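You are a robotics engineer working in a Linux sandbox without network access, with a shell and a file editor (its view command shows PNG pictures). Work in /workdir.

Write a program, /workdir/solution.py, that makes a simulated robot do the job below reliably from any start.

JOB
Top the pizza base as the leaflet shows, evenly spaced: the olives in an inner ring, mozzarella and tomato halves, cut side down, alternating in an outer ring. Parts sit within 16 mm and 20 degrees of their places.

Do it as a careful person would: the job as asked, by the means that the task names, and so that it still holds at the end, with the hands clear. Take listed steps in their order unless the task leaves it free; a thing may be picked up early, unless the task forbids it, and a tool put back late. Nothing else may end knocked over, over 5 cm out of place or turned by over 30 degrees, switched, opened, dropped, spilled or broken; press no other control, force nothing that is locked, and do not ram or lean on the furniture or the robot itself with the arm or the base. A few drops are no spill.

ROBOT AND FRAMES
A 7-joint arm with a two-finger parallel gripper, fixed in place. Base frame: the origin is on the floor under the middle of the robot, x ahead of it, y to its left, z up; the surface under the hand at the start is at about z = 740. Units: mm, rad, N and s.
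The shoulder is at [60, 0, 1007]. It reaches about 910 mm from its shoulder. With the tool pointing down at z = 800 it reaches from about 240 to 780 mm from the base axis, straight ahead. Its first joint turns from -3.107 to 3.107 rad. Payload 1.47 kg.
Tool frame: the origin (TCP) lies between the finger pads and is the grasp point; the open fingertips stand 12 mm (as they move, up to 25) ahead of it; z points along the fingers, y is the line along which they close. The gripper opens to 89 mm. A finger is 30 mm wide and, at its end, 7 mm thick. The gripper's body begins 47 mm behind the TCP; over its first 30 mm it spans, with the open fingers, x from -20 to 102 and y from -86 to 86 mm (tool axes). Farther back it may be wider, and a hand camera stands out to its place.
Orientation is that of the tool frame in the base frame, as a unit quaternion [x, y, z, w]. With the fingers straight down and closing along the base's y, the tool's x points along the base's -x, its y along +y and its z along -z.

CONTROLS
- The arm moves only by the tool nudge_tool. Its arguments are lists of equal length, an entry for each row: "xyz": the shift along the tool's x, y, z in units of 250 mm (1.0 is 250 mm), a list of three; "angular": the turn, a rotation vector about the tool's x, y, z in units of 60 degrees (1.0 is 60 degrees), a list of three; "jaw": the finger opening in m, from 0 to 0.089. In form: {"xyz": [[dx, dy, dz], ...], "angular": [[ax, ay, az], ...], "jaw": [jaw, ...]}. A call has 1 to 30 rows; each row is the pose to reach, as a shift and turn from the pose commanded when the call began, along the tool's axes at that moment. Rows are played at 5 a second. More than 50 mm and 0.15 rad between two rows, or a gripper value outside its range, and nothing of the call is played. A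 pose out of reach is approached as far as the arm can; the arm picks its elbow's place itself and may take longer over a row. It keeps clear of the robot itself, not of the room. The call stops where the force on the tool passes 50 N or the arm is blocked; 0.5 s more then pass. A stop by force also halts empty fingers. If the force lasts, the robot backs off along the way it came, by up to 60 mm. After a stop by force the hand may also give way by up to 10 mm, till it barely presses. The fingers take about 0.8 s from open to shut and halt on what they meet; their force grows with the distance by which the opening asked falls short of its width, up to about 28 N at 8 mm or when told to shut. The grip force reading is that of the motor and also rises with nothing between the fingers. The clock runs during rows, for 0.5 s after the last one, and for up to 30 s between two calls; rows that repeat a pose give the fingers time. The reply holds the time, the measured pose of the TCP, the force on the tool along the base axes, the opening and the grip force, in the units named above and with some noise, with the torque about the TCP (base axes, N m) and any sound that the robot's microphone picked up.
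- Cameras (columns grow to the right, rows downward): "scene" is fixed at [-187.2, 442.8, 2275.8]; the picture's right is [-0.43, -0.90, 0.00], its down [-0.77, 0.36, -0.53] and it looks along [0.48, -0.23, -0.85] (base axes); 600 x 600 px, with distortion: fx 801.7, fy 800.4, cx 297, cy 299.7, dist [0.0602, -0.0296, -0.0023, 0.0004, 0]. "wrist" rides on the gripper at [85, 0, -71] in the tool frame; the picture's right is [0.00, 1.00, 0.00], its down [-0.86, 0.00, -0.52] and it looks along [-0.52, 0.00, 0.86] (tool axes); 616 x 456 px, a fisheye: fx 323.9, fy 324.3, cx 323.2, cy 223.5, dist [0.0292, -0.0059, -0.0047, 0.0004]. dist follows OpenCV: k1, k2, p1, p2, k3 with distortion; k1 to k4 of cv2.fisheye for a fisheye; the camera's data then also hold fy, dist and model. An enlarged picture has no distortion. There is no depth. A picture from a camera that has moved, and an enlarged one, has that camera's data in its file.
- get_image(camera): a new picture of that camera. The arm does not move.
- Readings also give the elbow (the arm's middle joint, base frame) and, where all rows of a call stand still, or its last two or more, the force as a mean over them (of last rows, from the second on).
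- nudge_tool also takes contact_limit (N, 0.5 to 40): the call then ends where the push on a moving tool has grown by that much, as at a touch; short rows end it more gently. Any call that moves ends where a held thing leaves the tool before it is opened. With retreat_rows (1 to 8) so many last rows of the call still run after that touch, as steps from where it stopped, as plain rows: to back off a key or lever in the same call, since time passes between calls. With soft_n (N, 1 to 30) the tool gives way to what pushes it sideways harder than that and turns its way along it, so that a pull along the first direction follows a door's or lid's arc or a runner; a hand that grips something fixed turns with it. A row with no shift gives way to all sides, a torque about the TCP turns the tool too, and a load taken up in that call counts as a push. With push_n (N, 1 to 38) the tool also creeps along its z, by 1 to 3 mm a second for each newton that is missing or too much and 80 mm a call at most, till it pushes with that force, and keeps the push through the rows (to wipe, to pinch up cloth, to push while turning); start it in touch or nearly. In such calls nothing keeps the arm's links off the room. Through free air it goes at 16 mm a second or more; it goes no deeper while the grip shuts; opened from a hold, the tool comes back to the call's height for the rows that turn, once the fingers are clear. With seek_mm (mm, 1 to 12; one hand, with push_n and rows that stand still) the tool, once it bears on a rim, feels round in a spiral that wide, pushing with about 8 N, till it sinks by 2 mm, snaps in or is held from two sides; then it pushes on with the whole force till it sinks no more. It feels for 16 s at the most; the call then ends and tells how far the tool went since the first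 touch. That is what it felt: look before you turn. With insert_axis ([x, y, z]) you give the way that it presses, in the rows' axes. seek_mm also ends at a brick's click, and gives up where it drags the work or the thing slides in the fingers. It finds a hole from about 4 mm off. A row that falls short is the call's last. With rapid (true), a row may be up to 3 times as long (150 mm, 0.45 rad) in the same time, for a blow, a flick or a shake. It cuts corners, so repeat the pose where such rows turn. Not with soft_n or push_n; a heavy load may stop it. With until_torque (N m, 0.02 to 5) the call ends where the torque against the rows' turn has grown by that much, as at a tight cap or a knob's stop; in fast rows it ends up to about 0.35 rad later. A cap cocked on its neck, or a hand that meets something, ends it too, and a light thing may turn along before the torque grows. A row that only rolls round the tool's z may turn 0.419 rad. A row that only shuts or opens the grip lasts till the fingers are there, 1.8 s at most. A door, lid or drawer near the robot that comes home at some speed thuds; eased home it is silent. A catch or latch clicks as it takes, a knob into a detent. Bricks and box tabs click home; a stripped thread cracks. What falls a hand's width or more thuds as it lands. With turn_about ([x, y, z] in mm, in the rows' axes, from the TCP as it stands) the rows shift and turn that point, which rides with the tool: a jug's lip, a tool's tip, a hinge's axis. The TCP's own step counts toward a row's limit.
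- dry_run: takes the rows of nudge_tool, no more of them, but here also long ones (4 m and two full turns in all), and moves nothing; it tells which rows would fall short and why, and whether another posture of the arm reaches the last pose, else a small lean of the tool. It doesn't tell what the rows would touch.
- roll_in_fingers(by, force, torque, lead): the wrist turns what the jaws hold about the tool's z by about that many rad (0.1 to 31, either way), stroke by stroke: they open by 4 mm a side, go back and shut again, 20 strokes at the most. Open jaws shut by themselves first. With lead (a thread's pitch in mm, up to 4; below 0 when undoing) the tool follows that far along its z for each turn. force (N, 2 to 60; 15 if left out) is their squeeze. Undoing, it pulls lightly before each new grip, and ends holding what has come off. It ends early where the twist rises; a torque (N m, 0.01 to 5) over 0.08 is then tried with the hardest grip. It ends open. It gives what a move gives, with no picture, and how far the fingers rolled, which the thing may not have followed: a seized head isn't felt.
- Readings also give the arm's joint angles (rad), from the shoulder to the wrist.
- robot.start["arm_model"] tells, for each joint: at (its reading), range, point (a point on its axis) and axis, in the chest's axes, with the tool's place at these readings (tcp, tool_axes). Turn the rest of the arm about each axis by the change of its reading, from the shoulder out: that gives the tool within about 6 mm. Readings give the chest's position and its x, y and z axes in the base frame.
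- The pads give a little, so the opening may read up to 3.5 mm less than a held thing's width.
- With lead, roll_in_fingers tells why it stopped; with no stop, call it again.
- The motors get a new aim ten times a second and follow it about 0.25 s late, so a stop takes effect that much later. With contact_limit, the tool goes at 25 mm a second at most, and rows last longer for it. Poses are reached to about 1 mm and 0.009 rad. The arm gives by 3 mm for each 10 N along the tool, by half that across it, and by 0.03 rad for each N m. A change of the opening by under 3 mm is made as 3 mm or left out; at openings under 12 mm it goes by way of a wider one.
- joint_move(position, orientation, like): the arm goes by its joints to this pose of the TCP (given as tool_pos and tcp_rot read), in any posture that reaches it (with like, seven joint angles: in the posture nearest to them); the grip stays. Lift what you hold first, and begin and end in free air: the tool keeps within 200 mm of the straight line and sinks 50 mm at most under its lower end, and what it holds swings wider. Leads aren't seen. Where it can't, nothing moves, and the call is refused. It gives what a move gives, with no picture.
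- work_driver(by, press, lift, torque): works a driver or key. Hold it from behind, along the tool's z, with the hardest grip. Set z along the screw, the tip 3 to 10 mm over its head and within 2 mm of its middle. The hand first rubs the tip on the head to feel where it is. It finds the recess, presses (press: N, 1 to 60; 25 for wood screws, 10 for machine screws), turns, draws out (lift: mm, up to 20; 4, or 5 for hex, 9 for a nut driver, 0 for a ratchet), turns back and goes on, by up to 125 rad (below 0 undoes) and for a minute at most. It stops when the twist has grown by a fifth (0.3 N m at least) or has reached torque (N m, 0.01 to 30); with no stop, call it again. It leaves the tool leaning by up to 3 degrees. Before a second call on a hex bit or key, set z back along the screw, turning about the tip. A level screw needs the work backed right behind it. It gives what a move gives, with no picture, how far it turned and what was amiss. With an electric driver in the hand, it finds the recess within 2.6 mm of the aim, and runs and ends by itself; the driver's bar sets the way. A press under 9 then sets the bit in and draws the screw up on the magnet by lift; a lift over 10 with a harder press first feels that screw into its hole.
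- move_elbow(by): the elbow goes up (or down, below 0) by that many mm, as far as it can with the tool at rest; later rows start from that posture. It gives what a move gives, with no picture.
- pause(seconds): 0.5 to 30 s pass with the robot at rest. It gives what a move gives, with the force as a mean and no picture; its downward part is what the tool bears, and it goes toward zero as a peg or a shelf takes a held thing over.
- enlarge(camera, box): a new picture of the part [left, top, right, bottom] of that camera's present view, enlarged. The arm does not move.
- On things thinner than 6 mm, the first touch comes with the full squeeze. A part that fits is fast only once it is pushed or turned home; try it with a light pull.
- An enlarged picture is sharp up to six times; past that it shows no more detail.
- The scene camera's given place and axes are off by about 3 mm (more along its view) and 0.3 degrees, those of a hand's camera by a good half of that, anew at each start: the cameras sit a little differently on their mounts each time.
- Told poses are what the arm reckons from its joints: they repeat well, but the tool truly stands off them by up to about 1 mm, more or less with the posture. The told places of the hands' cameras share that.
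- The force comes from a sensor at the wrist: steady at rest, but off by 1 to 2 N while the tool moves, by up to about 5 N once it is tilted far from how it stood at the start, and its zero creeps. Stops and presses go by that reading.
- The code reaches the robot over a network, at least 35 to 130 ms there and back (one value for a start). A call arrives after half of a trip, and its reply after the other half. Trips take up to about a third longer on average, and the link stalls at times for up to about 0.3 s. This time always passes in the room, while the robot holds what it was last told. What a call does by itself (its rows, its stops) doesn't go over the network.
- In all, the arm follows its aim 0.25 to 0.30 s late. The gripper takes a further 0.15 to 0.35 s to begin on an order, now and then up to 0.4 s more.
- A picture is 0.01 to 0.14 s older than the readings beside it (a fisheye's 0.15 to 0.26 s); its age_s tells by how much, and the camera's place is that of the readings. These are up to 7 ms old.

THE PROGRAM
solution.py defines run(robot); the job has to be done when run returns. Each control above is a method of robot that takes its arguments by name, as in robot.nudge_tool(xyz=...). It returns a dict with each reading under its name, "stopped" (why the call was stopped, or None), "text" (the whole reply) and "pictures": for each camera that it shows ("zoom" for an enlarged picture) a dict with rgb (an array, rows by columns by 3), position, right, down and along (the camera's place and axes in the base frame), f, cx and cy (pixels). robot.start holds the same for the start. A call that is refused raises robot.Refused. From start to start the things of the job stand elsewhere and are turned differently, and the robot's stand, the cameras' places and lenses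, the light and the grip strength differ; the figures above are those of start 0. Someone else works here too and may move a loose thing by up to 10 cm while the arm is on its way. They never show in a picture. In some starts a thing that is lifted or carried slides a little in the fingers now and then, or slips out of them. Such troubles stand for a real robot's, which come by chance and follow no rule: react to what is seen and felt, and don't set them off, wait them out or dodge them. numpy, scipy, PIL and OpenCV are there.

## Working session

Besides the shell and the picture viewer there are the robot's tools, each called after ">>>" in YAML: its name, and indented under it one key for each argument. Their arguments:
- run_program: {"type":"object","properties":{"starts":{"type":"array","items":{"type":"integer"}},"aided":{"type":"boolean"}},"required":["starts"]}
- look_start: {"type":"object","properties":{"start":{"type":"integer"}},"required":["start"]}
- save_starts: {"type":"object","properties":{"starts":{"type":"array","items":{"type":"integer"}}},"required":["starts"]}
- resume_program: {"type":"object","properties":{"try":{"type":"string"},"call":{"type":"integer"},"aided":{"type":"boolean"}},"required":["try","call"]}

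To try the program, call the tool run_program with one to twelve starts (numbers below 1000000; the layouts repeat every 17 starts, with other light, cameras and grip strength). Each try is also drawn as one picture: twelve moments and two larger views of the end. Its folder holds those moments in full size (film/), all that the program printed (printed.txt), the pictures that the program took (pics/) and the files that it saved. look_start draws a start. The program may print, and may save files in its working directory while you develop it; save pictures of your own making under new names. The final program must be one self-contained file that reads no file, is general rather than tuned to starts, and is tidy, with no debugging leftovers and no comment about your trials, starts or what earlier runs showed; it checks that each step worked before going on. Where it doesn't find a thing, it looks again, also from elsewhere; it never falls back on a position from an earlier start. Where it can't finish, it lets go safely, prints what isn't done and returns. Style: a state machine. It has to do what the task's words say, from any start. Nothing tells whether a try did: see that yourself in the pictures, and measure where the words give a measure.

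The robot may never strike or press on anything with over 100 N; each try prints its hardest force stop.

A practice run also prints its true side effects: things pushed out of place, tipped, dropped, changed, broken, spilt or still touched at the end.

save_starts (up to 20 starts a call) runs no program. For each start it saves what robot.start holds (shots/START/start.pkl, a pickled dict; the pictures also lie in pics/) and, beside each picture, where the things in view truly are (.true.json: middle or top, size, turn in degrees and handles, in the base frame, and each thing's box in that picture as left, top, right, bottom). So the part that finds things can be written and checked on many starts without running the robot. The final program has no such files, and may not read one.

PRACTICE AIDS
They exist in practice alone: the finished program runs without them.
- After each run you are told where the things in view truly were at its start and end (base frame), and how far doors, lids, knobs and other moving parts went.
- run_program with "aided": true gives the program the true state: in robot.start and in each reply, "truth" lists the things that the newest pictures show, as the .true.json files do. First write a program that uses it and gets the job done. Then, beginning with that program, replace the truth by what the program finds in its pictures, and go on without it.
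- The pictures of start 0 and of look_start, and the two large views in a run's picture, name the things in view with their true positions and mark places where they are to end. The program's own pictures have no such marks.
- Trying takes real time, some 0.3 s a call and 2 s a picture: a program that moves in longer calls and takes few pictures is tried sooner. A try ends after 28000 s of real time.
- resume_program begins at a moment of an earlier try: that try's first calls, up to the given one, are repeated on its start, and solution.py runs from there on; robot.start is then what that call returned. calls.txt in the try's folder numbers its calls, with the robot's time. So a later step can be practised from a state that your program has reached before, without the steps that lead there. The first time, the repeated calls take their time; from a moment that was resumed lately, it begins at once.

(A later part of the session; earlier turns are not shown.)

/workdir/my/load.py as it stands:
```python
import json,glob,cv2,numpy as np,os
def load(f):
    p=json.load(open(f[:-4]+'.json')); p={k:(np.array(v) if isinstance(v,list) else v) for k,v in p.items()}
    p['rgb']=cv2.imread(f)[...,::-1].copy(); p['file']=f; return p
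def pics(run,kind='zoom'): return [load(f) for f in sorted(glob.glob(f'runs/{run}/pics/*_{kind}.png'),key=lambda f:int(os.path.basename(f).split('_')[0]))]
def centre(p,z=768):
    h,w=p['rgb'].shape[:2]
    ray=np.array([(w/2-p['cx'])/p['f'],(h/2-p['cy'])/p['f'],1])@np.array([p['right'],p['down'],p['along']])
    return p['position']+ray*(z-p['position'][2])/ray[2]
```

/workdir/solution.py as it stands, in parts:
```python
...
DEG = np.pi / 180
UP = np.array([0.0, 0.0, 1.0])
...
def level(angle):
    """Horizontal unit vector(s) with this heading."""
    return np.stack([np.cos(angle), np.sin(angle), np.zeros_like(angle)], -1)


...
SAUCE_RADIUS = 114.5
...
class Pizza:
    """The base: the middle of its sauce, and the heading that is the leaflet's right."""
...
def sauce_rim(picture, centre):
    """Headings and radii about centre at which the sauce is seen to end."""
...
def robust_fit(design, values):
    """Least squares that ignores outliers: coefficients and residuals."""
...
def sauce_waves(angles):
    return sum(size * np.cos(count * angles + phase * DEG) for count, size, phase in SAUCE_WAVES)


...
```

```bash
cd /workdir; cat > my/t_still.py <<'E'
import sys; sys.path[:0]=['.','my']
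from solution import *
from load import *
for run,pz,he in (('011_start1',Pizza(np.array([605.,-20,765]),-90*DEG),-4),('011_start2',Pizza(np.array([605.,-70,765]),-90*DEG),4.5),('011_start9',Pizza(np.array([655.,-70,765]),-90*DEG),0),('011_start0',Pizza(np.array([646.,31,765]),18*DEG),-2.3)):
    print(run)
    for p in pics(run,'wrist')[2:24]:
        out=''
        for z in (0,-he):
            a,r=sauce_rim(p,pz.pos+z*UP); res=r-SAUCE_RADIUS-sauce_waves(a-pz.yaw)
            if len(a)<10: out+='few'; continue
            c,e=robust_fit(np.column_stack([np.ones(len(a)),level(a)[:,:2]]),res)
            sh=c[1:]-c[0]/SAUCE_RADIUS*(pz.pos-p['position'])[:2]
            out+=' | n %d in5 %d inl %d c %s shift %s'%(len(a),np.sum(abs(res)<4),np.sum(abs(e)<1.5),c.round(1),sh.round(1))
        print(' ',p['file'][-14:-10],p['position'].round(),out)
E
python3 my/t_still.py; grep -n "pizza (" runs/011_start9/printed.txt | cut -c1-90
```

```text
011_start1
  /038 [713. -80. 903.]  | n 298 in5 215 inl 298 c [2.5 2.1 1.3] shift [ 4.5 -0.1] | n 295 in5 213 inl 293 c [-0.9  5.2 -0.5] shift [4.4 0. ]
  /072 [646.   3. 903.]  | n 216 in5 158 inl 215 c [2.3 0.7 3. ] shift [1.5 3.5] | n 220 in5 176 inl 219 c [-1.1  1.9  3.6] shift [1.5 3.3]
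  /107 [721.  47. 905.]  | n 244 in5 184 inl 241 c [2.4 0.3 1.9] shift [2.7 3.3] | n 241 in5 181 inl 241 c [-1.1  3.7  3.8] shift [2.6 3.2]
  /143 [644. -39. 902.]  | n 219 in5 168 inl 219 c [3.1 3.4 0.1] shift [ 4.5 -0.4] | n 219 in5 183 inl 218 c [-0.3  4.4 -0.4] shift [ 4.3 -0.4]
  /185 [ 607. -146.  903.]  | n 298 in5 194 inl 296 c [ 2.3  2.3 -1.3] shift [ 2.4 -3.8] | n 296 in5 194 inl 293 c [-1.1  2.3 -5. ] shift [ 2.3 -3.7]
  /226 [ 607. -146.  902.]  | n 298 in5 202 inl 296 c [ 2.4  2.1 -1.1] shift [ 2.2 -3.7] | n 296 in5 208 inl 292 c [-1.1  2.1 -4.8] shift [ 2.1 -3.6]
  /258 [607. 114. 904.]  | n 261 in5 179 inl 259 c [ 2.8 -1.9  0.4] shift [-1.8  3.6] | n 261 in5 218 inl 259 c [-0.6 -1.8  4.2] shift [-1.8  3.4]
  /290 [618. 100. 914.]  | n 213 in5 210 inl 213 c [2.4 0.9 0.9] shift [1.2 3.4] | n 212 in5 184 inl 211 c [-0.7  1.2  4. ] shift [1.1 3.3]
  /325 [765. -15. 914.]  | n 258 in5 176 inl 221 c [ 2.8 -0.3  1.8] shift [3.6 1.9] | n 252 in5 185 inl 219 c [-0.6  4.3  2. ] shift [3.5 2. ]
  /357 [697. 130. 902.]  | n 227 in5 192 inl 226 c [ 2.2 -1.4  1.3] shift [0.3 4.1] | n 223 in5 168 inl 222 c [-1.4  1.3  5.7] shift [0.2 3.9]
  /392 [605. -17. 904.]  | n 188 in5 150 inl 185 c [3.  3.  1.8] shift [3.  1.9] | n 187 in5 178 inl 185 c [-0.4  2.9  1.8] shift [2.9 1.8]
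  /425 [ 700. -164.  903.]  | n 269 in5 204 inl 266 c [2.2 2.1 1.1] shift [ 3.9 -1.7] | n 268 in5 168 inl 265 c [-1.2  4.8 -3.1] shift [ 3.8 -1.5]
  /457 [638. -43. 902.]  | n 174 in5 135 inl 169 c [2.5 1.1 3.6] shift [1.8 3.1] | n 177 in5 150 inl 169 c [-0.9  2.   2.8] shift [1.8 3. ]
  /487 [692.  70. 903.]  | n 167 in5 154 inl 165 c [2.3 1.5 0.5] shift [3.3 2.4] | n 164 in5 115 inl 163 c [-1.   4.   3.1] shift [3.2 2.3]
  /516 [ 693. -106.  902.]  | n 211 in5 127 inl 206 c [2.4 2.  3.5] shift [3.8 1.7] | n 208 in5 170 inl 206 c [-1.   4.4  1. ] shift [3.7 1.7]
  /548 [ 573. -136.  902.]  | n 201 in5 101 inl 190 c [2.8 4.  0.5] shift [ 3.2 -2.3] | n 192 in5 166 inl 187 c [-0.7  3.  -3. ] shift [ 3.2 -2.3]
  /576 [604. -16. 903.]  | n 163 in5 135 inl 146 c [ 2.8  3.8 -0.3] shift [ 3.8 -0.2] | n 165 in5 129 inl 148 c [-0.6  3.7 -0.3] shift [ 3.7 -0.3]
  /604 [725.  11. 902.]  | n 186 in5 94 inl 183 c [ 2.9 -2.5  3. ] shift [0.5 3.8] | n 187 in5 176 inl 187 c [-0.6  1.1  3.8] shift [0.5 3.7]
  /635 [725.  12. 904.]  | n 189 in5 96 inl 186 c [ 2.7 -2.4  3.2] shift [0.4 3.9] | n 188 in5 171 inl 185 c [-0.7  1.1  4.1] shift [0.4 3.9]
  /669 [726.  12. 904.]  | n 194 in5 105 inl 192 c [ 3.  -1.9  3.4] shift [1.3 4.2] | n 194 in5 162 inl 191 c [-0.5  1.7  4.3] shift [1.2 4.1]
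  /701 [727. -47. 904.]  | n 155 in5 129 inl 148 c [ 2.3  1.4 -1.4] shift [ 3.9 -1.9] | n 151 in5 110 inl 149 c [-1.2  5.  -2.1] shift [ 3.7 -1.9]
  /753 [726.  11. 902.]  | n 187 in5 94 inl 182 c [ 2.8 -2.3  3. ] shift [0.7 3.8] | n 184 in5 170 inl 183 c [-0.5  1.3  3.8] shift [0.8 3.7]
011_start2
  /038 [ 711. -128.  901.]  | n 302 in5 203 inl 301 c [-2.8  3.1  1.6] shift [0.5 3. ] | n 305 in5 263 inl 302 c [ 0.9 -0.3  3.5] shift [0.5 3.1]
  /074 [642. -46. 902.]  | n 227 in5 118 inl 227 c [-2.8  0.1  2.8] shift [-0.8  2.2] | n 226 in5 226 inl 226 c [ 0.8 -1.1  2.1] shift [-0.8  2.3]
  /115 [ 605. -198.  902.]  | n 299 in5 280 inl 298 c [-2.8  0.7 -0.7] shift [0.7 2.4] | n 302 in5 267 inl 299 c [0.9 0.7 3.5] shift [0.7 2.5]
  /153 [ 605. -122.  885.]  | n 215 in5 151 inl 207 c [-3.3  1.   1.8] shift [1.  3.3] | n 213 in5 163 inl 206 c [0.9 1.1 3.8] shift [1.1 3.4]
  /186 [ 685. -120.  904.]  | n 278 in5 135 inl 278 c [-2.9  3.   2.3] shift [0.9 3.6] | n 278 in5 235 inl 277 c [0.6 0.5 4. ] shift [0.9 3.7]
  /224 [ 524. -121.  902.]  | n 281 in5 139 inl 280 c [-3.8 -2.5  0.5] shift [0.2 2.2] | n 281 in5 280 inl 280 c [-0.2  0.1  2.2] shift [0.2 2.2]
  /262 [ 525. -123.  902.]  | n 285 in5 162 inl 285 c [-3.3 -2.   0.9] shift [0.3 2.4] | n 286 in5 285 inl 285 c [0.4 0.6 2.6] shift [0.3 2.4]
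  /300 [ 517. -134.  886.]  | n 274 in5 138 inl 269 c [-3.5 -1.7  0.4] shift [0.9 2.4] | n 271 in5 251 inl 267 c [0.7 1.5 2.8] shift [1.  2.4]
  /423 [ 757. -152.  903.]  | n 282 in5 169 inl 271 c [-3.2  5.7  1.2] shift [1.4 3.5] | n 284 in5 254 inl 278 c [0.4 0.9 3.8] shift [1.5 3.5]
011_start9
  /035 [ 713. -132.  904.]  | n 201 in5 36 inl 80 c [  3.1 -17.1   2.3] shift [-15.5   0.6] | n 201 in5 36 inl 80 c [  3.1 -17.1   2.3] shift [-15.5   0.6]
  /072 [644. -50. 903.]  | n 93 in5 26 inl 12 c [  4.  -13.3  -0.9] shift [-13.7  -0.2] | n 93 in5 26 inl 12 c [  4.  -13.3  -0.9] shift [-13.7  -0.2]
  /108 [721.  -5. 902.]  | n 199 in5 46 inl 52 c [  2.7 -16.8  -0.1] shift [-15.2   1.4] | n 199 in5 46 inl 52 c [  2.7 -16.8  -0.1] shift [-15.2   1.4]
  /139 [643. -93. 903.]  | n 99 in5 27 inl 19 c [  5.5 -11.8  -3.1] shift [-12.4  -4.2] | n 99 in5 27 inl 19 c [  5.5 -11.8  -3.1] shift [-12.4  -4.2]
  /177 [ 607. -198.  902.]  | n 148 in5 26 inl 45 c [  2.2 -16.   -2.9] shift [-16.9  -5.4] | n 148 in5 26 inl 45 c [  2.2 -16.   -2.9] shift [-16.9  -5.4]
  /210 [607.  57. 903.]  | n 121 in5 23 inl 43 c [  2.3 -18.3   0.9] shift [-19.3   3.5] | n 121 in5 23 inl 43 c [  2.3 -18.3   0.9] shift [-19.3   3.5]
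  /242 [726.  15. 903.]  | n 184 in5 35 inl 75 c [  1.7 -16.    2.7] shift [-15.    3.9] | n 184 in5 35 inl 75 c [  1.7 -16.    2.7] shift [-15.    3.9]
  /273 [ 724. -166.  903.]  | n 217 in5 41 inl 85 c [  4.1 -18.4   0.9] shift [-15.9  -2.5] | n 217 in5 41 inl 85 c [  4.1 -18.4   0.9] shift [-15.9  -2.5]
  /304 [604. -62. 903.]  | n 44 in5 11 inl 43 c [-10.8 -57.8  -1.5] shift [-53.   -2.3] | n 44 in5 11 inl 43 c [-10.8 -57.8  -1.5] shift [-53.   -2.3]
  /337 [779. -66. 904.]  | n 224 in5 48 inl 57 c [  3.3 -16.6   0.1] shift [-13.    0.2] | n 224 in5 48 inl 57 c [  3.3 -16.6   0.1] shift [-13.    0.2]
  /370 [615. -62. 902.]  | n 90 in5 25 inl 36 c [-24.5  -4.8  30.2] shift [ 3.7 28.5] | n 90 in5 25 inl 36 c [-24.5  -4.8  30.2] shift [ 3.7 28.5]
  /401 [634. -97. 901.]  | n 61 in5 16 inl 12 c [ 8.8 -4.1  3.8] shift [-5.7  1.7] | n 61 in5 16 inl 12 c [ 8.8 -4.1  3.8] shift [-5.7  1.7]
  /435 [707.  69. 903.]  | n 148 in5 36 inl 51 c [  3.2 -17.6   0.7] shift [-16.2   4.5] | n 148 in5 36 inl 51 c [  3.2 -17.6   0.7] shift [-16.2   4.5]
  /465 [755.  15. 902.]  | n 185 in5 41 inl 52 c [  3.2 -16.6   0.5] shift [-13.8   2.9] | n 185 in5 41 inl 52 c [  3.2 -16.6   0.5] shift [-13.8   2.9]
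  /494 [691.  17. 903.]  | n 74 in5 12 inl 9 c [ 3.8 11.6 -3.5] shift [12.8 -0.6] | n 74 in5 12 inl 9 c [ 3.8 11.6 -3.5] shift [12.8 -0.6]
  /522 [ 690. -160.  903.]  | n 104 in5 21 inl 18 c [-3.9  6.1 -7.3] shift [ 4.8 -4.2] | n 104 in5 21 inl 18 c [-3.9  6.1 -7.3] shift [ 4.8 -4.2]
  /550 [ 573. -189.  902.]  | n 72 in5 12 inl 29 c [ -1.  -12.8  -4.2] shift [-12.1  -3.2] | n 72 in5 12 inl 29 c [ -1.  -12.8  -4.2] shift [-12.1  -3.2]
  /601 [604. -72. 902.]  | n 73 in5 24 inl 14 c [ 3.1 -0.3 -1.5] shift [-1.6 -1.5] | n 73 in5 24 inl 14 c [ 3.1 -0.3 -1.5] shift [-1.6 -1.5]
  /654 [ 755. -159.  902.]  | n 219 in5 43 inl 80 c [ -0.6 -12.5   0.5] shift [-13.1   1. ] | n 219 in5 43 inl 80 c [ -0.6 -12.5   0.5] shift [-13.1   1. ]
011_start0
  /035 [738. -51. 904.]  | n 304 in5 300 inl 300 c [ 2.1 -0.6 -0.1] shift [ 1.1 -1.6] | n 303 in5 301 inl 298 c [ 0.1  1.  -1.5] shift [ 1.1 -1.6]
  /072 [684.  44. 902.]  | n 225 in5 219 inl 219 c [ 2.3 -0.1 -0.8] shift [ 0.7 -0.6] | n 226 in5 226 inl 220 c [ 0.3  0.5 -0.6] shift [ 0.7 -0.6]
  /110 [676.   2. 903.]  | n 228 in5 221 inl 222 c [ 2.3 -0.1 -1.2] shift [ 0.5 -1.8] | n 227 in5 227 inl 222 c [ 0.3  0.4 -1.7] shift [ 0.5 -1.8]
  /154 [771.  72. 903.]  | n 302 in5 300 inl 302 c [ 2.4 -1.3 -0.9] shift [ 1.2 -0.1] | n 302 in5 302 inl 301 c [ 0.4  0.8 -0.3] shift [ 1.3 -0.1]
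  /189 [673. 156. 903.]  | n 278 in5 262 inl 276 c [ 2.3 -1.2 -1.7] shift [-0.6  0.8] | n 276 in5 276 inl 275 c [ 0.3 -0.7  0.4] shift [-0.7  0.8]
  /221 [618. -98. 903.]  | n 302 in5 302 inl 301 c [ 2.3  0.3 -0.3] shift [-0.3 -2.9] | n 300 in5 300 inl 300 c [ 0.3 -0.2 -2.5] shift [-0.3 -2.9]
  /253 [658. 124. 933.]  | n 265 in5 244 inl 265 c [ 2.  -1.3 -1.4] shift [-1.1  0.2] | n 271 in5 271 inl 270 c [ 0.5 -1.1 -0.1] shift [-1.1  0.2]
  /284 [618.  60. 926.]  | n 207 in5 207 inl 207 c [ 2.1  0.1 -1. ] shift [-0.4 -0.5] | n 206 in5 206 inl 206 c [ 0.4 -0.3 -0.6] shift [-0.4 -0.5]
  /319 [643. -13. 926.]  | n 203 in5 202 inl 202 c [ 2.4 -0.2  0.7] shift [-0.3 -0.2] | n 203 in5 202 inl 201 c [ 0.7 -0.2  0.1] shift [-0.2 -0.2]
  /357 [768. 106. 914.]  | n 266 in5 260 inl 263 c [ 2.  -1.9 -1.1] shift [0.2 0.2] | n 266 in5 264 inl 263 c [0.2 0.  0.1] shift [0.3 0.2]
  /388 [802.   8. 915.]  | n 240 in5 235 inl 240 c [ 2.2 -1.8  0.5] shift [1.2 0. ] | n 238 in5 238 inl 237 c [0.5 0.5 0.2] shift [1.2 0.1]
  /418 [ 685. -137.  904.]  | n 263 in5 261 inl 260 c [ 2.1 -0.   1. ] shift [ 0.7 -2.1] | n 261 in5 261 inl 260 c [ 0.1  0.6 -1.9] shift [ 0.6 -2.1]
  /449 [711. -73. 902.]  | n 225 in5 188 inl 222 c [ 2.6 -0.2  1.6] shift [ 1.3 -0.8] | n 221 in5 220 inl 220 c [ 0.6  1.  -0.3] shift [ 1.3 -0.8]
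  /477 [774. -84. 903.]  | n 248 in5 247 inl 244 c [ 1.7 -1.   0.5] shift [ 1.  -1.3] | n 248 in5 248 inl 244 c [-0.3  1.2 -1.5] shift [ 0.9 -1.3]
  /505 [637. 154. 902.]  | n 143 in5 137 inl 142 c [ 2.2  0.1 -1.7] shift [-0.   0.7] | n 146 in5 144 inl 144 c [ 0.2 -0.   0.5] shift [-0.   0.7]
  /533 [747.  99. 902.]  | n 173 in5 165 inl 173 c [ 1.8 -1.  -1.6] shift [ 0.6 -0.5] | n 174 in5 173 inl 172 c [-0.2  0.8 -0.4] shift [ 0.6 -0.5]
  /776 [642.  30. 903.]  | n 192 in5 182 inl 178 c [ 2.3  0.3 -0.1] shift [ 0.2 -0.1] | n 192 in5 180 inl 178 c [ 0.4  0.2 -0.1] shift [ 0.2 -0.1]
  /883 [809.  84. 904.]  | n 233 in5 229 inl 227 c [ 2.1 -2.  -0.3] shift [1.1 0.6] | n 231 in5 230 inl 223 c [0.2 0.8 0.5] shift [1.1 0.6]
2:    pizza (array([604., -68., 765.]), 0) placed 0 loose [('o', 576, -289, 105), ('o', 63
4:    pizza (array([606.3, -70.2, 765. ]), -90) placed 0 loose [('o', 576, -289, 105), ('o
120:    pizza (array([606.4, -70.6, 765. ]), -90) placed 6 loose [('t', 556, 269, 94), ('t
238:    pizza (array([606. , -70.6, 765. ]), -90) placed 11 loose [('t', 556, 269, 94), ('
261:    pizza (array([606. , -70.9, 765. ]), -90) placed 12 loose [('t', 556, 269, 94), ('
401:    pizza (array([610.7, -71.5, 765. ]), -89) placed 11 loose [('m', 699, -69, 78), ('
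```

```bash
cd /workdir && wc -l src/*.py && cat src/10_model.py src/20_vision.py
```

```text
  124 src/10_model.py
  259 src/20_vision.py
  145 src/30_scene.py
  182 src/40_arm.py
  163 src/50_plan.py
  313 src/60_job.py
 1186 total
"""Top a pizza base as its leaflet shows: olives, then mozzarella, then tomato halves.

Lengths are in mm and angles in rad, in the robot's base frame unless said otherwise.
"""
from dataclasses import dataclass, field
from itertools import product
from typing import NamedTuple

import cv2
import numpy as np
from scipy import ndimage
from scipy.spatial.transform import Rotation

DEG = np.pi / 180
UP = np.array([0.0, 0.0, 1.0])
COUNTER_Z = 740.0
BOARD_Z = COUNTER_Z + 14
SAUCE_Z = COUNTER_Z + 25
FOOD_Z = COUNTER_Z + 28           # about where the middle of a topping lies
TOP_Z = COUNTER_Z + 48            # nothing on the board is higher


def unit(v):
    return v / np.linalg.norm(v, axis=-1, keepdims=True)


def wrap(angle):
    return (angle + np.pi) % (2 * np.pi) - np.pi


def level(angle):
    """Horizontal unit vector(s) with this heading."""
    return np.stack([np.cos(angle), np.sin(angle), np.zeros_like(angle)], -1)


def heading(v):
    return float(np.arctan2(v[1], v[0]))


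def turn(rotvec):
    return Rotation.from_rotvec(rotvec).as_matrix()


def apart(a, b):
    """Distance as seen from above."""
    return float(np.hypot(a[0] - b[0], a[1] - b[1]))


def at_height(pos, z):
    return np.array([pos[0], pos[1], z])


# ---------------------------------------------------------------- the recipe

@dataclass(eq=False)
class Kind:
    """One sort of topping. Its body is a profile of (z, radius) turned about its own z."""
    name: str
    profile: tuple
    ring: float                   # radius of its ring on the leaflet
    phase: float                  # angle of its first place, from the leaflet's right
    radius: float                 # of its outline, roughly
    waist: float                  # z at which it is best gripped
    tilts: tuple                  # angles of its z from upright that are worth trying, in degrees
    face: tuple = None            # (z, radius) of a visible flat: the cut or the pit hole
    oval: float = 0.0             # by this share it is longer along its ring than across
    lies: bool = False            # its axis is level when it sits right
    points: np.ndarray = field(init=False)

    def __post_init__(self):
        angles = np.arange(32) * np.pi / 16
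        around = level(angles) * (1 - self.oval * np.cos(2 * angles - 36 * DEG))[:, None]
        self.points = np.vstack([around * r + UP * z for z, r in self.profile])

    def lean(self, axis):
        """How far it is tipped from sitting right when its z points along axis."""
        rise = np.clip(axis[2], -1, 1)
        return abs(np.arcsin(rise)) if self.lies else np.arccos(rise)


OLIVE = Kind("olive", ((-12.5, 3.6), (-8.7, 7.1), (-2.6, 9.5), (4.2, 9.5), (9.8, 7.7), (12.5, 5.4)),
             ring=42.0, phase=0.0, radius=11.0, waist=0.5, tilts=(0, 60, 90, 120, 180), face=(12.5, 3.3), lies=True)
MOZZARELLA = Kind("mozzarella ball", ((-11, 8.6), (-8.5, 12.2), (-5, 13.9), (-2, 14.4), (1, 14.2), (4, 13.1),
                                      (7, 10.9), (9.5, 7.3), (11, 3)),
                  ring=88.0, phase=30 * DEG, radius=14.2, waist=-1.5, tilts=(0,), oval=0.028)
TOMATO = Kind("tomato half", ((-10, 12.5), (-5.4, 13.1), (-0.6, 13), (5.1, 11.1), (9, 7.2), (10, 2.7)),
              ring=88.0, phase=0.0, radius=13.0, waist=-2.5, tilts=tuple(range(0, 181, 20)), face=(-10, 12.5))
STEPS = (OLIVE, MOZZARELLA, TOMATO)
PER_RING = 6

SAUCE_RADIUS = 114.5
PAN_RADIUS = 150.0
# The sauce's wavy rim shows how the base is turned: (waves per turn, amplitude, phase in degrees).
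SAUCE_WAVES = ((3, 0.47, -122), (5, 0.64, 0), (7, 0.32, -43), (8, 0.27, -98), (10, 0.15, -148),
               (12, 0.15, -22), (13, 0.4, 116), (17, 0.16, 2), (18, 0.16, -65))


@dataclass(eq=False)
class Part:
    """A topping that has been seen; axes is None until it has been looked at closely."""
    kind: Kind
    pos: np.ndarray
    score: float = 1.0
    axes: np.ndarray = None

    @property
    def body(self):
        return self.pos + self.kind.points @ self.axes.T

    @property
    def foot(self):
        return self.body[:, 2].min()

    @property
    def lean(self):
        return self.kind.lean(self.axes[:, 2])

    @property
    def yaw(self):
        """Heading of the side that faces outward on the leaflet."""
        return heading(self.axes[:, 2 if self.kind.lies else 0])

    def matches(self, other, within):
        return self.kind is other.kind and apart(self.pos, other.pos) < within


# ---------------------------------------------------------------- pictures

def project(picture, points):
    """Pixels at which a camera sees points."""
    axes = np.array([picture["right"], picture["down"], picture["along"]])
    v = (points - picture["position"]) @ axes.T
    off = np.hypot(v[..., 0], v[..., 1]) + 1e-9
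    if picture.get("model") == "fisheye":
        theta = np.arctan2(off, v[..., 2])
        scale = theta * np.polyval([*picture["dist"][3::-1], 1], theta ** 2) / off
        x, y = v[..., 0] * scale, v[..., 1] * scale
    else:
        depth = np.maximum(v[..., 2], 1.0)
        x, y = v[..., 0] / depth, v[..., 1] / depth
        if picture.get("model"):
            k1, k2, p1, p2, k3 = picture["dist"]
            r2 = np.minimum(x * x + y * y, 1.0)
            scale = np.polyval([k3, k2, k1, 1], r2)
            x, y = (x * scale + 2 * p1 * x * y + p2 * (r2 + 2 * x * x),
                    y * scale + 2 * p2 * x * y + p1 * (r2 + 2 * y * y))
    return np.stack([picture["cx"] + picture["f"] * x, picture["cy"] + picture.get("fy", picture["f"]) * y], -1)


def sample(picture, grid, pitch):
    """Colours at a grid of points that lie pitch mm apart, and which of them are in the picture."""
    pixels = project(picture, grid).astype(np.float32)
    rgb = picture["rgb"].astype(np.float32)
    step = pitch * picture["f"] / np.linalg.norm(grid.mean((0, 1)) - picture["position"])
    if step > 1.2:
        rgb = cv2.GaussianBlur(rgb, (0, 0), 0.4 * step)
    inside = np.all((pixels >= 0) & (pixels <= np.array(rgb.shape[1::-1]) - 1), -1)
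    return cv2.remap(rgb, pixels, None, cv2.INTER_LINEAR, borderMode=cv2.BORDER_REPLICATE), inside


def blur(image, sigma):
    return cv2.GaussianBlur(image, (0, 0), sigma)


def ramp(value, low, high):
    return np.clip((value - low) / (high - low), 0, 1)


def tints(rgb):
    """Redness over green and yellowness over blue, free of brightness."""
    r, g, b = np.moveaxis(np.log(rgb + 6), -1, 0)
    return r - g, g - b


def edge_field(rgb, sigma):
    """Sharp edges as (cos, sin) of twice their normal's angle; faint and strong ones weigh alike."""
    bright = 100 * np.log(rgb + 12)
    band = blur(bright, sigma) - blur(bright, 3.5 * sigma)
    gx, gy = cv2.Scharr(band, -1, 1, 0) / 32, cv2.Scharr(band, -1, 0, 1) / 32
    xx, yy, xy = (blur((a * b).sum(-1), sigma) for a, b in ((gx, gx), (gy, gy), (gx, gy)))
    energy = xx + yy
    peak = ndimage.maximum_filter(energy, 2 * round(4 * sigma) + 1)
    return np.stack([xx - yy, 2 * xy]) / (peak + 3 * np.median(energy) + 0.02)


class Patch:
    """A picture redrawn as if its camera were aimed at a point, at so many pixels per mm there."""

    def __init__(self, picture, centre, half, scale):
        self.eye, self.scale, self.mid = picture["position"], scale, round(half * scale)
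        self.range = np.linalg.norm(centre - self.eye)
        along = unit(centre - self.eye)
        right = unit(np.cross(picture["down"], along))
        self.axes = np.array([right, np.cross(along, right), along])
        steps = np.arange(-self.mid, self.mid + 1) / scale
        grid = centre + steps[None, :, None] * self.axes[0] + steps[:, None, None] * self.axes[1]
        self.rgb, self.valid = sample(picture, grid, 1 / scale)

    def pixels(self, points):
        v = (points - self.eye) @ self.axes.T
        return self.mid + self.scale * self.range * v[..., :2] / v[..., 2:]

    def ray(self, pixel):
        return unit(np.append((np.asarray(pixel) - self.mid) / self.scale, self.range) @ self.axes)

    def hit(self, pixel, z):
        ray = self.ray(pixel)
        return self.eye + ray * (z - self.eye[2]) / ray[2]


# ---------------------------------------------------------------- spotting toppings

CLEAR_SIGHTING = 0.4              # likeness that suggests a topping where none is known
FAINT_SIGHTING = 0.18             # likeness that confirms one where it is expected


def colour_match(kind, rgb, white):
    """How well each pixel's colour suits a kind, from 0 to 1."""
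    red, yellow = tints(rgb)
    light = rgb.mean(-1) / white
    if kind is TOMATO:
        return ramp(yellow, 0.25, 0.5) * ramp(red, -0.1, 0.0) * ramp(red - 0.6 * yellow, 0.2, 0.05)
    if kind is OLIVE:
        return ramp(light, 0.55, 0.4) * ramp(red, -0.15, -0.03) * ramp(red, 0.65, 0.45) * ramp(yellow, 0.35, 0.2)
    return ramp(light, 0.35, 0.55) * ramp(abs(red - 0.04), 0.22, 0.14) * ramp(abs(yellow - 0.08), 0.3, 0.2)


def outline_response(edges, long, short, angle):
    """For each pixel, how much of an ellipse about it is drawn by edges; one-sided arcs count little."""
    size = int(long + 6)
    y, x = np.mgrid[-size:size + 1, -size:size + 1]
    w = (x + 1j * y) * np.exp(-1j * angle)
    off = (np.hypot(w.real / long, w.imag / short) - 1) * short
    normal = np.angle(w.real / long ** 2 + 1j * w.imag / short ** 2) + angle
    ring = np.exp(-0.5 * (off / (0.11 * short)) ** 2) / (2.2 * np.pi * (long + short))
    whole, sideways, lengthways = (
        sum(cv2.filter2D(edges[i], -1, (weight * wave(2 * normal)).astype(np.float32))
            for i, wave in enumerate((np.cos, np.sin)))
        for weight in (ring, ring * np.cos(normal), ring * np.sin(normal)))
    return (whole - np.hypot(sideways, lengthways)) * 14 / short


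def likeness(kind, patch, edges):
    """For each pixel of a patch, how much it looks like the middle of a topping of this kind."""
    r = kind.radius * patch.scale
    white = max(np.percentile(patch.rgb.mean(-1), 95), 140)
    colour = ramp(blur(colour_match(kind, patch.rgb, white).astype(np.float32), 0.35 * r), 0.3, 0.75) * patch.valid
    if colour.max() < 0.2:
        return 0 * colour
    if kind.lies:
        outlines = [(1.1 * r, 0.87 * r, angle) for angle in np.arange(6) * np.pi / 6]
    else:
        outlines = [(k * r, k * r, 0) for k in (0.92, 1.04)]
    return colour * np.max([outline_response(edges, *outline) for outline in outlines], 0)


def spot_parts(picture, centre, half, least=CLEAR_SIGHTING):
    """Everything within half of a point that may be a topping, best first."""
    count = int(np.ceil(half / (0.3 * np.linalg.norm(centre - picture["position"]))))
    size = half / count
    found = []
    for dx, dy in product(np.linspace(size - half, half - size, count), repeat=2):
        middle = centre + (dx, dy, 0)
        patch = Patch(picture, middle, 1.42 * size + 22, 1.5)
        edges = edge_field(patch.rgb, 1.2)
        for kind in STEPS:
            like = likeness(kind, patch, edges)
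            for row, col in np.argwhere((like > least) & (like == ndimage.maximum_filter(like, 15))):
                pos = patch.hit((col, row), centre[2])
                if abs(pos - middle).max() < size + 2:
                    found.append(Part(kind, pos, float(like[row, col])))
    return thin_out(found)


def thin_out(parts):
    """Of sightings that overlap, keep the best."""
    kept = []
    for part in sorted(parts, key=lambda p: -p.score):
        if all(apart(part.pos, other.pos) > 16 for other in kept):
            kept.append(part)
    return kept


# ---------------------------------------------------------------- fitting a topping's pose

def along_loop(loop, count):
    """Evenly spaced points on a closed polygon, with the direction of the side that each is on."""
    sides = np.roll(loop, -1, 0) - loop
    ends = np.concatenate([[0], np.cumsum(np.hypot(*sides.T))])
    at = (np.arange(count) + 0.5) / count * ends[-1]
    side = np.searchsorted(ends, at) - 1
    points = loop[side] + sides[side] * ((at - ends[side]) / np.diff(ends)[side])[:, None]
    return points, np.arctan2(sides[side, 1], sides[side, 0])


class CloseUp(Patch):
    """An enlarged view of one topping, against which poses can be scored."""
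    SCALE, PLAY = 6, 18           # pixels per mm; pixels by which an outline may be slid

    def __init__(self, picture, centre):
        super().__init__(picture, centre, 22, self.SCALE)
        edges = edge_field(self.rgb, 1.3)
        self.fields = {}
        for sigma in (3.0, 1.2):
            soft = np.stack([blur(plane, sigma) for plane in edges]) * np.hypot(sigma, 1.4) / 1.4
            self.fields[sigma] = np.lib.stride_tricks.sliding_window_view(soft, (2 * self.PLAY + 1,) * 2, (1, 2))

    def support(self, points, direction, sigma):
        """Summed edge evidence for outline points, for every slide of the outline."""
        windows = self.fields[sigma]
        col, row = np.clip(np.round(points).astype(int) - self.PLAY, 0, windows.shape[1] - 1).T
        return -np.tensordot([np.cos(2 * direction), np.sin(2 * direction)], windows[:, row, col], 2)

    def match(self, kind, pos, axes, sigma):
        """Score of a pose, and the ray on which the topping's middle then lies."""
        hull = cv2.convexHull(self.pixels(pos + kind.points @ axes.T).astype(np.float32))[:, 0]
        total = self.support(*along_loop(hull, 64), sigma)
        if kind.face:
            z, r = kind.face
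            if z * axes[:, 2] @ unit(self.eye - pos) > 0.2 * abs(z):
                rim = self.pixels(pos + (level(np.arange(24) * np.pi / 12) * r + UP * z) @ axes.T)
                points, direction = along_loop(rim, round(3.5 * r))
                inner = np.array([cv2.pointPolygonTest(hull, tuple(p), True) > self.scale for p in points])
                total = total + self.support(points[inner], direction[inner], sigma) - 0.3 * inner.sum()
        row, col = np.unravel_index(total.argmax(), total.shape)
        return total[row, col] / 64, self.ray(self.pixels(pos) + (col - self.PLAY, row - self.PLAY))


def meet(eyes, rays, near):
    """The point closest to some rays (and, where they leave it open, to near), and their largest miss."""
    across = [np.eye(3) - np.outer(ray, ray) for ray in rays]
    point = np.linalg.solve(sum(across) + 1e-4 * np.eye(3), sum(m @ e for m, e in zip(across, eyes)) + 1e-4 * near)
    return point, max(np.linalg.norm(m @ (point - e)) for m, e in zip(across, eyes))


def trial_axes(kind):
    """Orientations spread over the ways that a topping can lie."""
    for tilt in np.multiply(kind.tilts, DEG):
        for swing in np.linspace(0, 2 * np.pi, max(1, round(20 * np.sin(tilt))), endpoint=False):
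            for spin in range(0, 180, 20) if kind.oval else (0,):
                yield turn(level(swing) * tilt) @ turn(UP * spin * DEG)


def fit_part(kind, pictures, guess):
    """Position and orientation of the topping near guess, from enlargements taken at several places."""
    eyes = [picture["position"] for picture in pictures]
    rays = []
    for picture in pictures:
        patch = Patch(picture, guess, 32, 2)
        like = likeness(kind, patch, edge_field(patch.rgb, 1.2))[32:-32, 32:-32]
        rays.append(patch.ray(np.add(np.unravel_index(like.argmax(), like.shape)[::-1], 32)))
    pos, miss = meet(eyes, rays, guess)
    if miss > 6 or np.linalg.norm(pos - guess) > 35:
        return None
    views = [CloseUp(picture, pos) for picture in pictures]
    free_axes = np.eye(3)[2:] if kind.oval else np.eye(3)[:2]

    def rate(at, frame, sigma):
        scores, rays = zip(*(view.match(kind, at, frame, sigma) for view in views))
        return np.mean(scores), frame, rays

    def refine(start):
        at = meet(eyes, start[2], pos)[0]
        best = start
        for step, sigma in ((10, 3.0), (6, 1.2), (3, 1.2)):
            changes = [turn(sign * step * DEG * axis) for axis in free_axes for sign in (1, -1)]
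            changes += [np.eye(3) * (1 + sign * step / 500) for sign in (1, -1)]
            best = rate(at, best[1], sigma)
            for _ in range(8):
                other = max((rate(at, best[1] @ change, sigma) for change in changes), key=lambda r: r[0])
                if other[0] <= best[0] or abs(np.linalg.norm(other[1][0]) - 1.01) > 0.07:
                    break
                best = other
            at = meet(eyes, best[2], at)[0]
        return best

    starts = []
    for trial in sorted((rate(pos, 1.015 * axes, 3.0) for axes in trial_axes(kind)), key=lambda r: -r[0]):
        if len(starts) < 5 and all(unit(trial[1][:, 2]) @ unit(other[1][:, 2]) < np.cos(35 * DEG) for other in starts):
            starts.append(trial)
    score, frame, rays = max(map(refine, starts), key=lambda r: r[0])
    pos, miss = meet(eyes, rays, pos)
    return Part(kind, pos, float(score), unit(frame)) if miss < 4 and score > 0.45 else None
```

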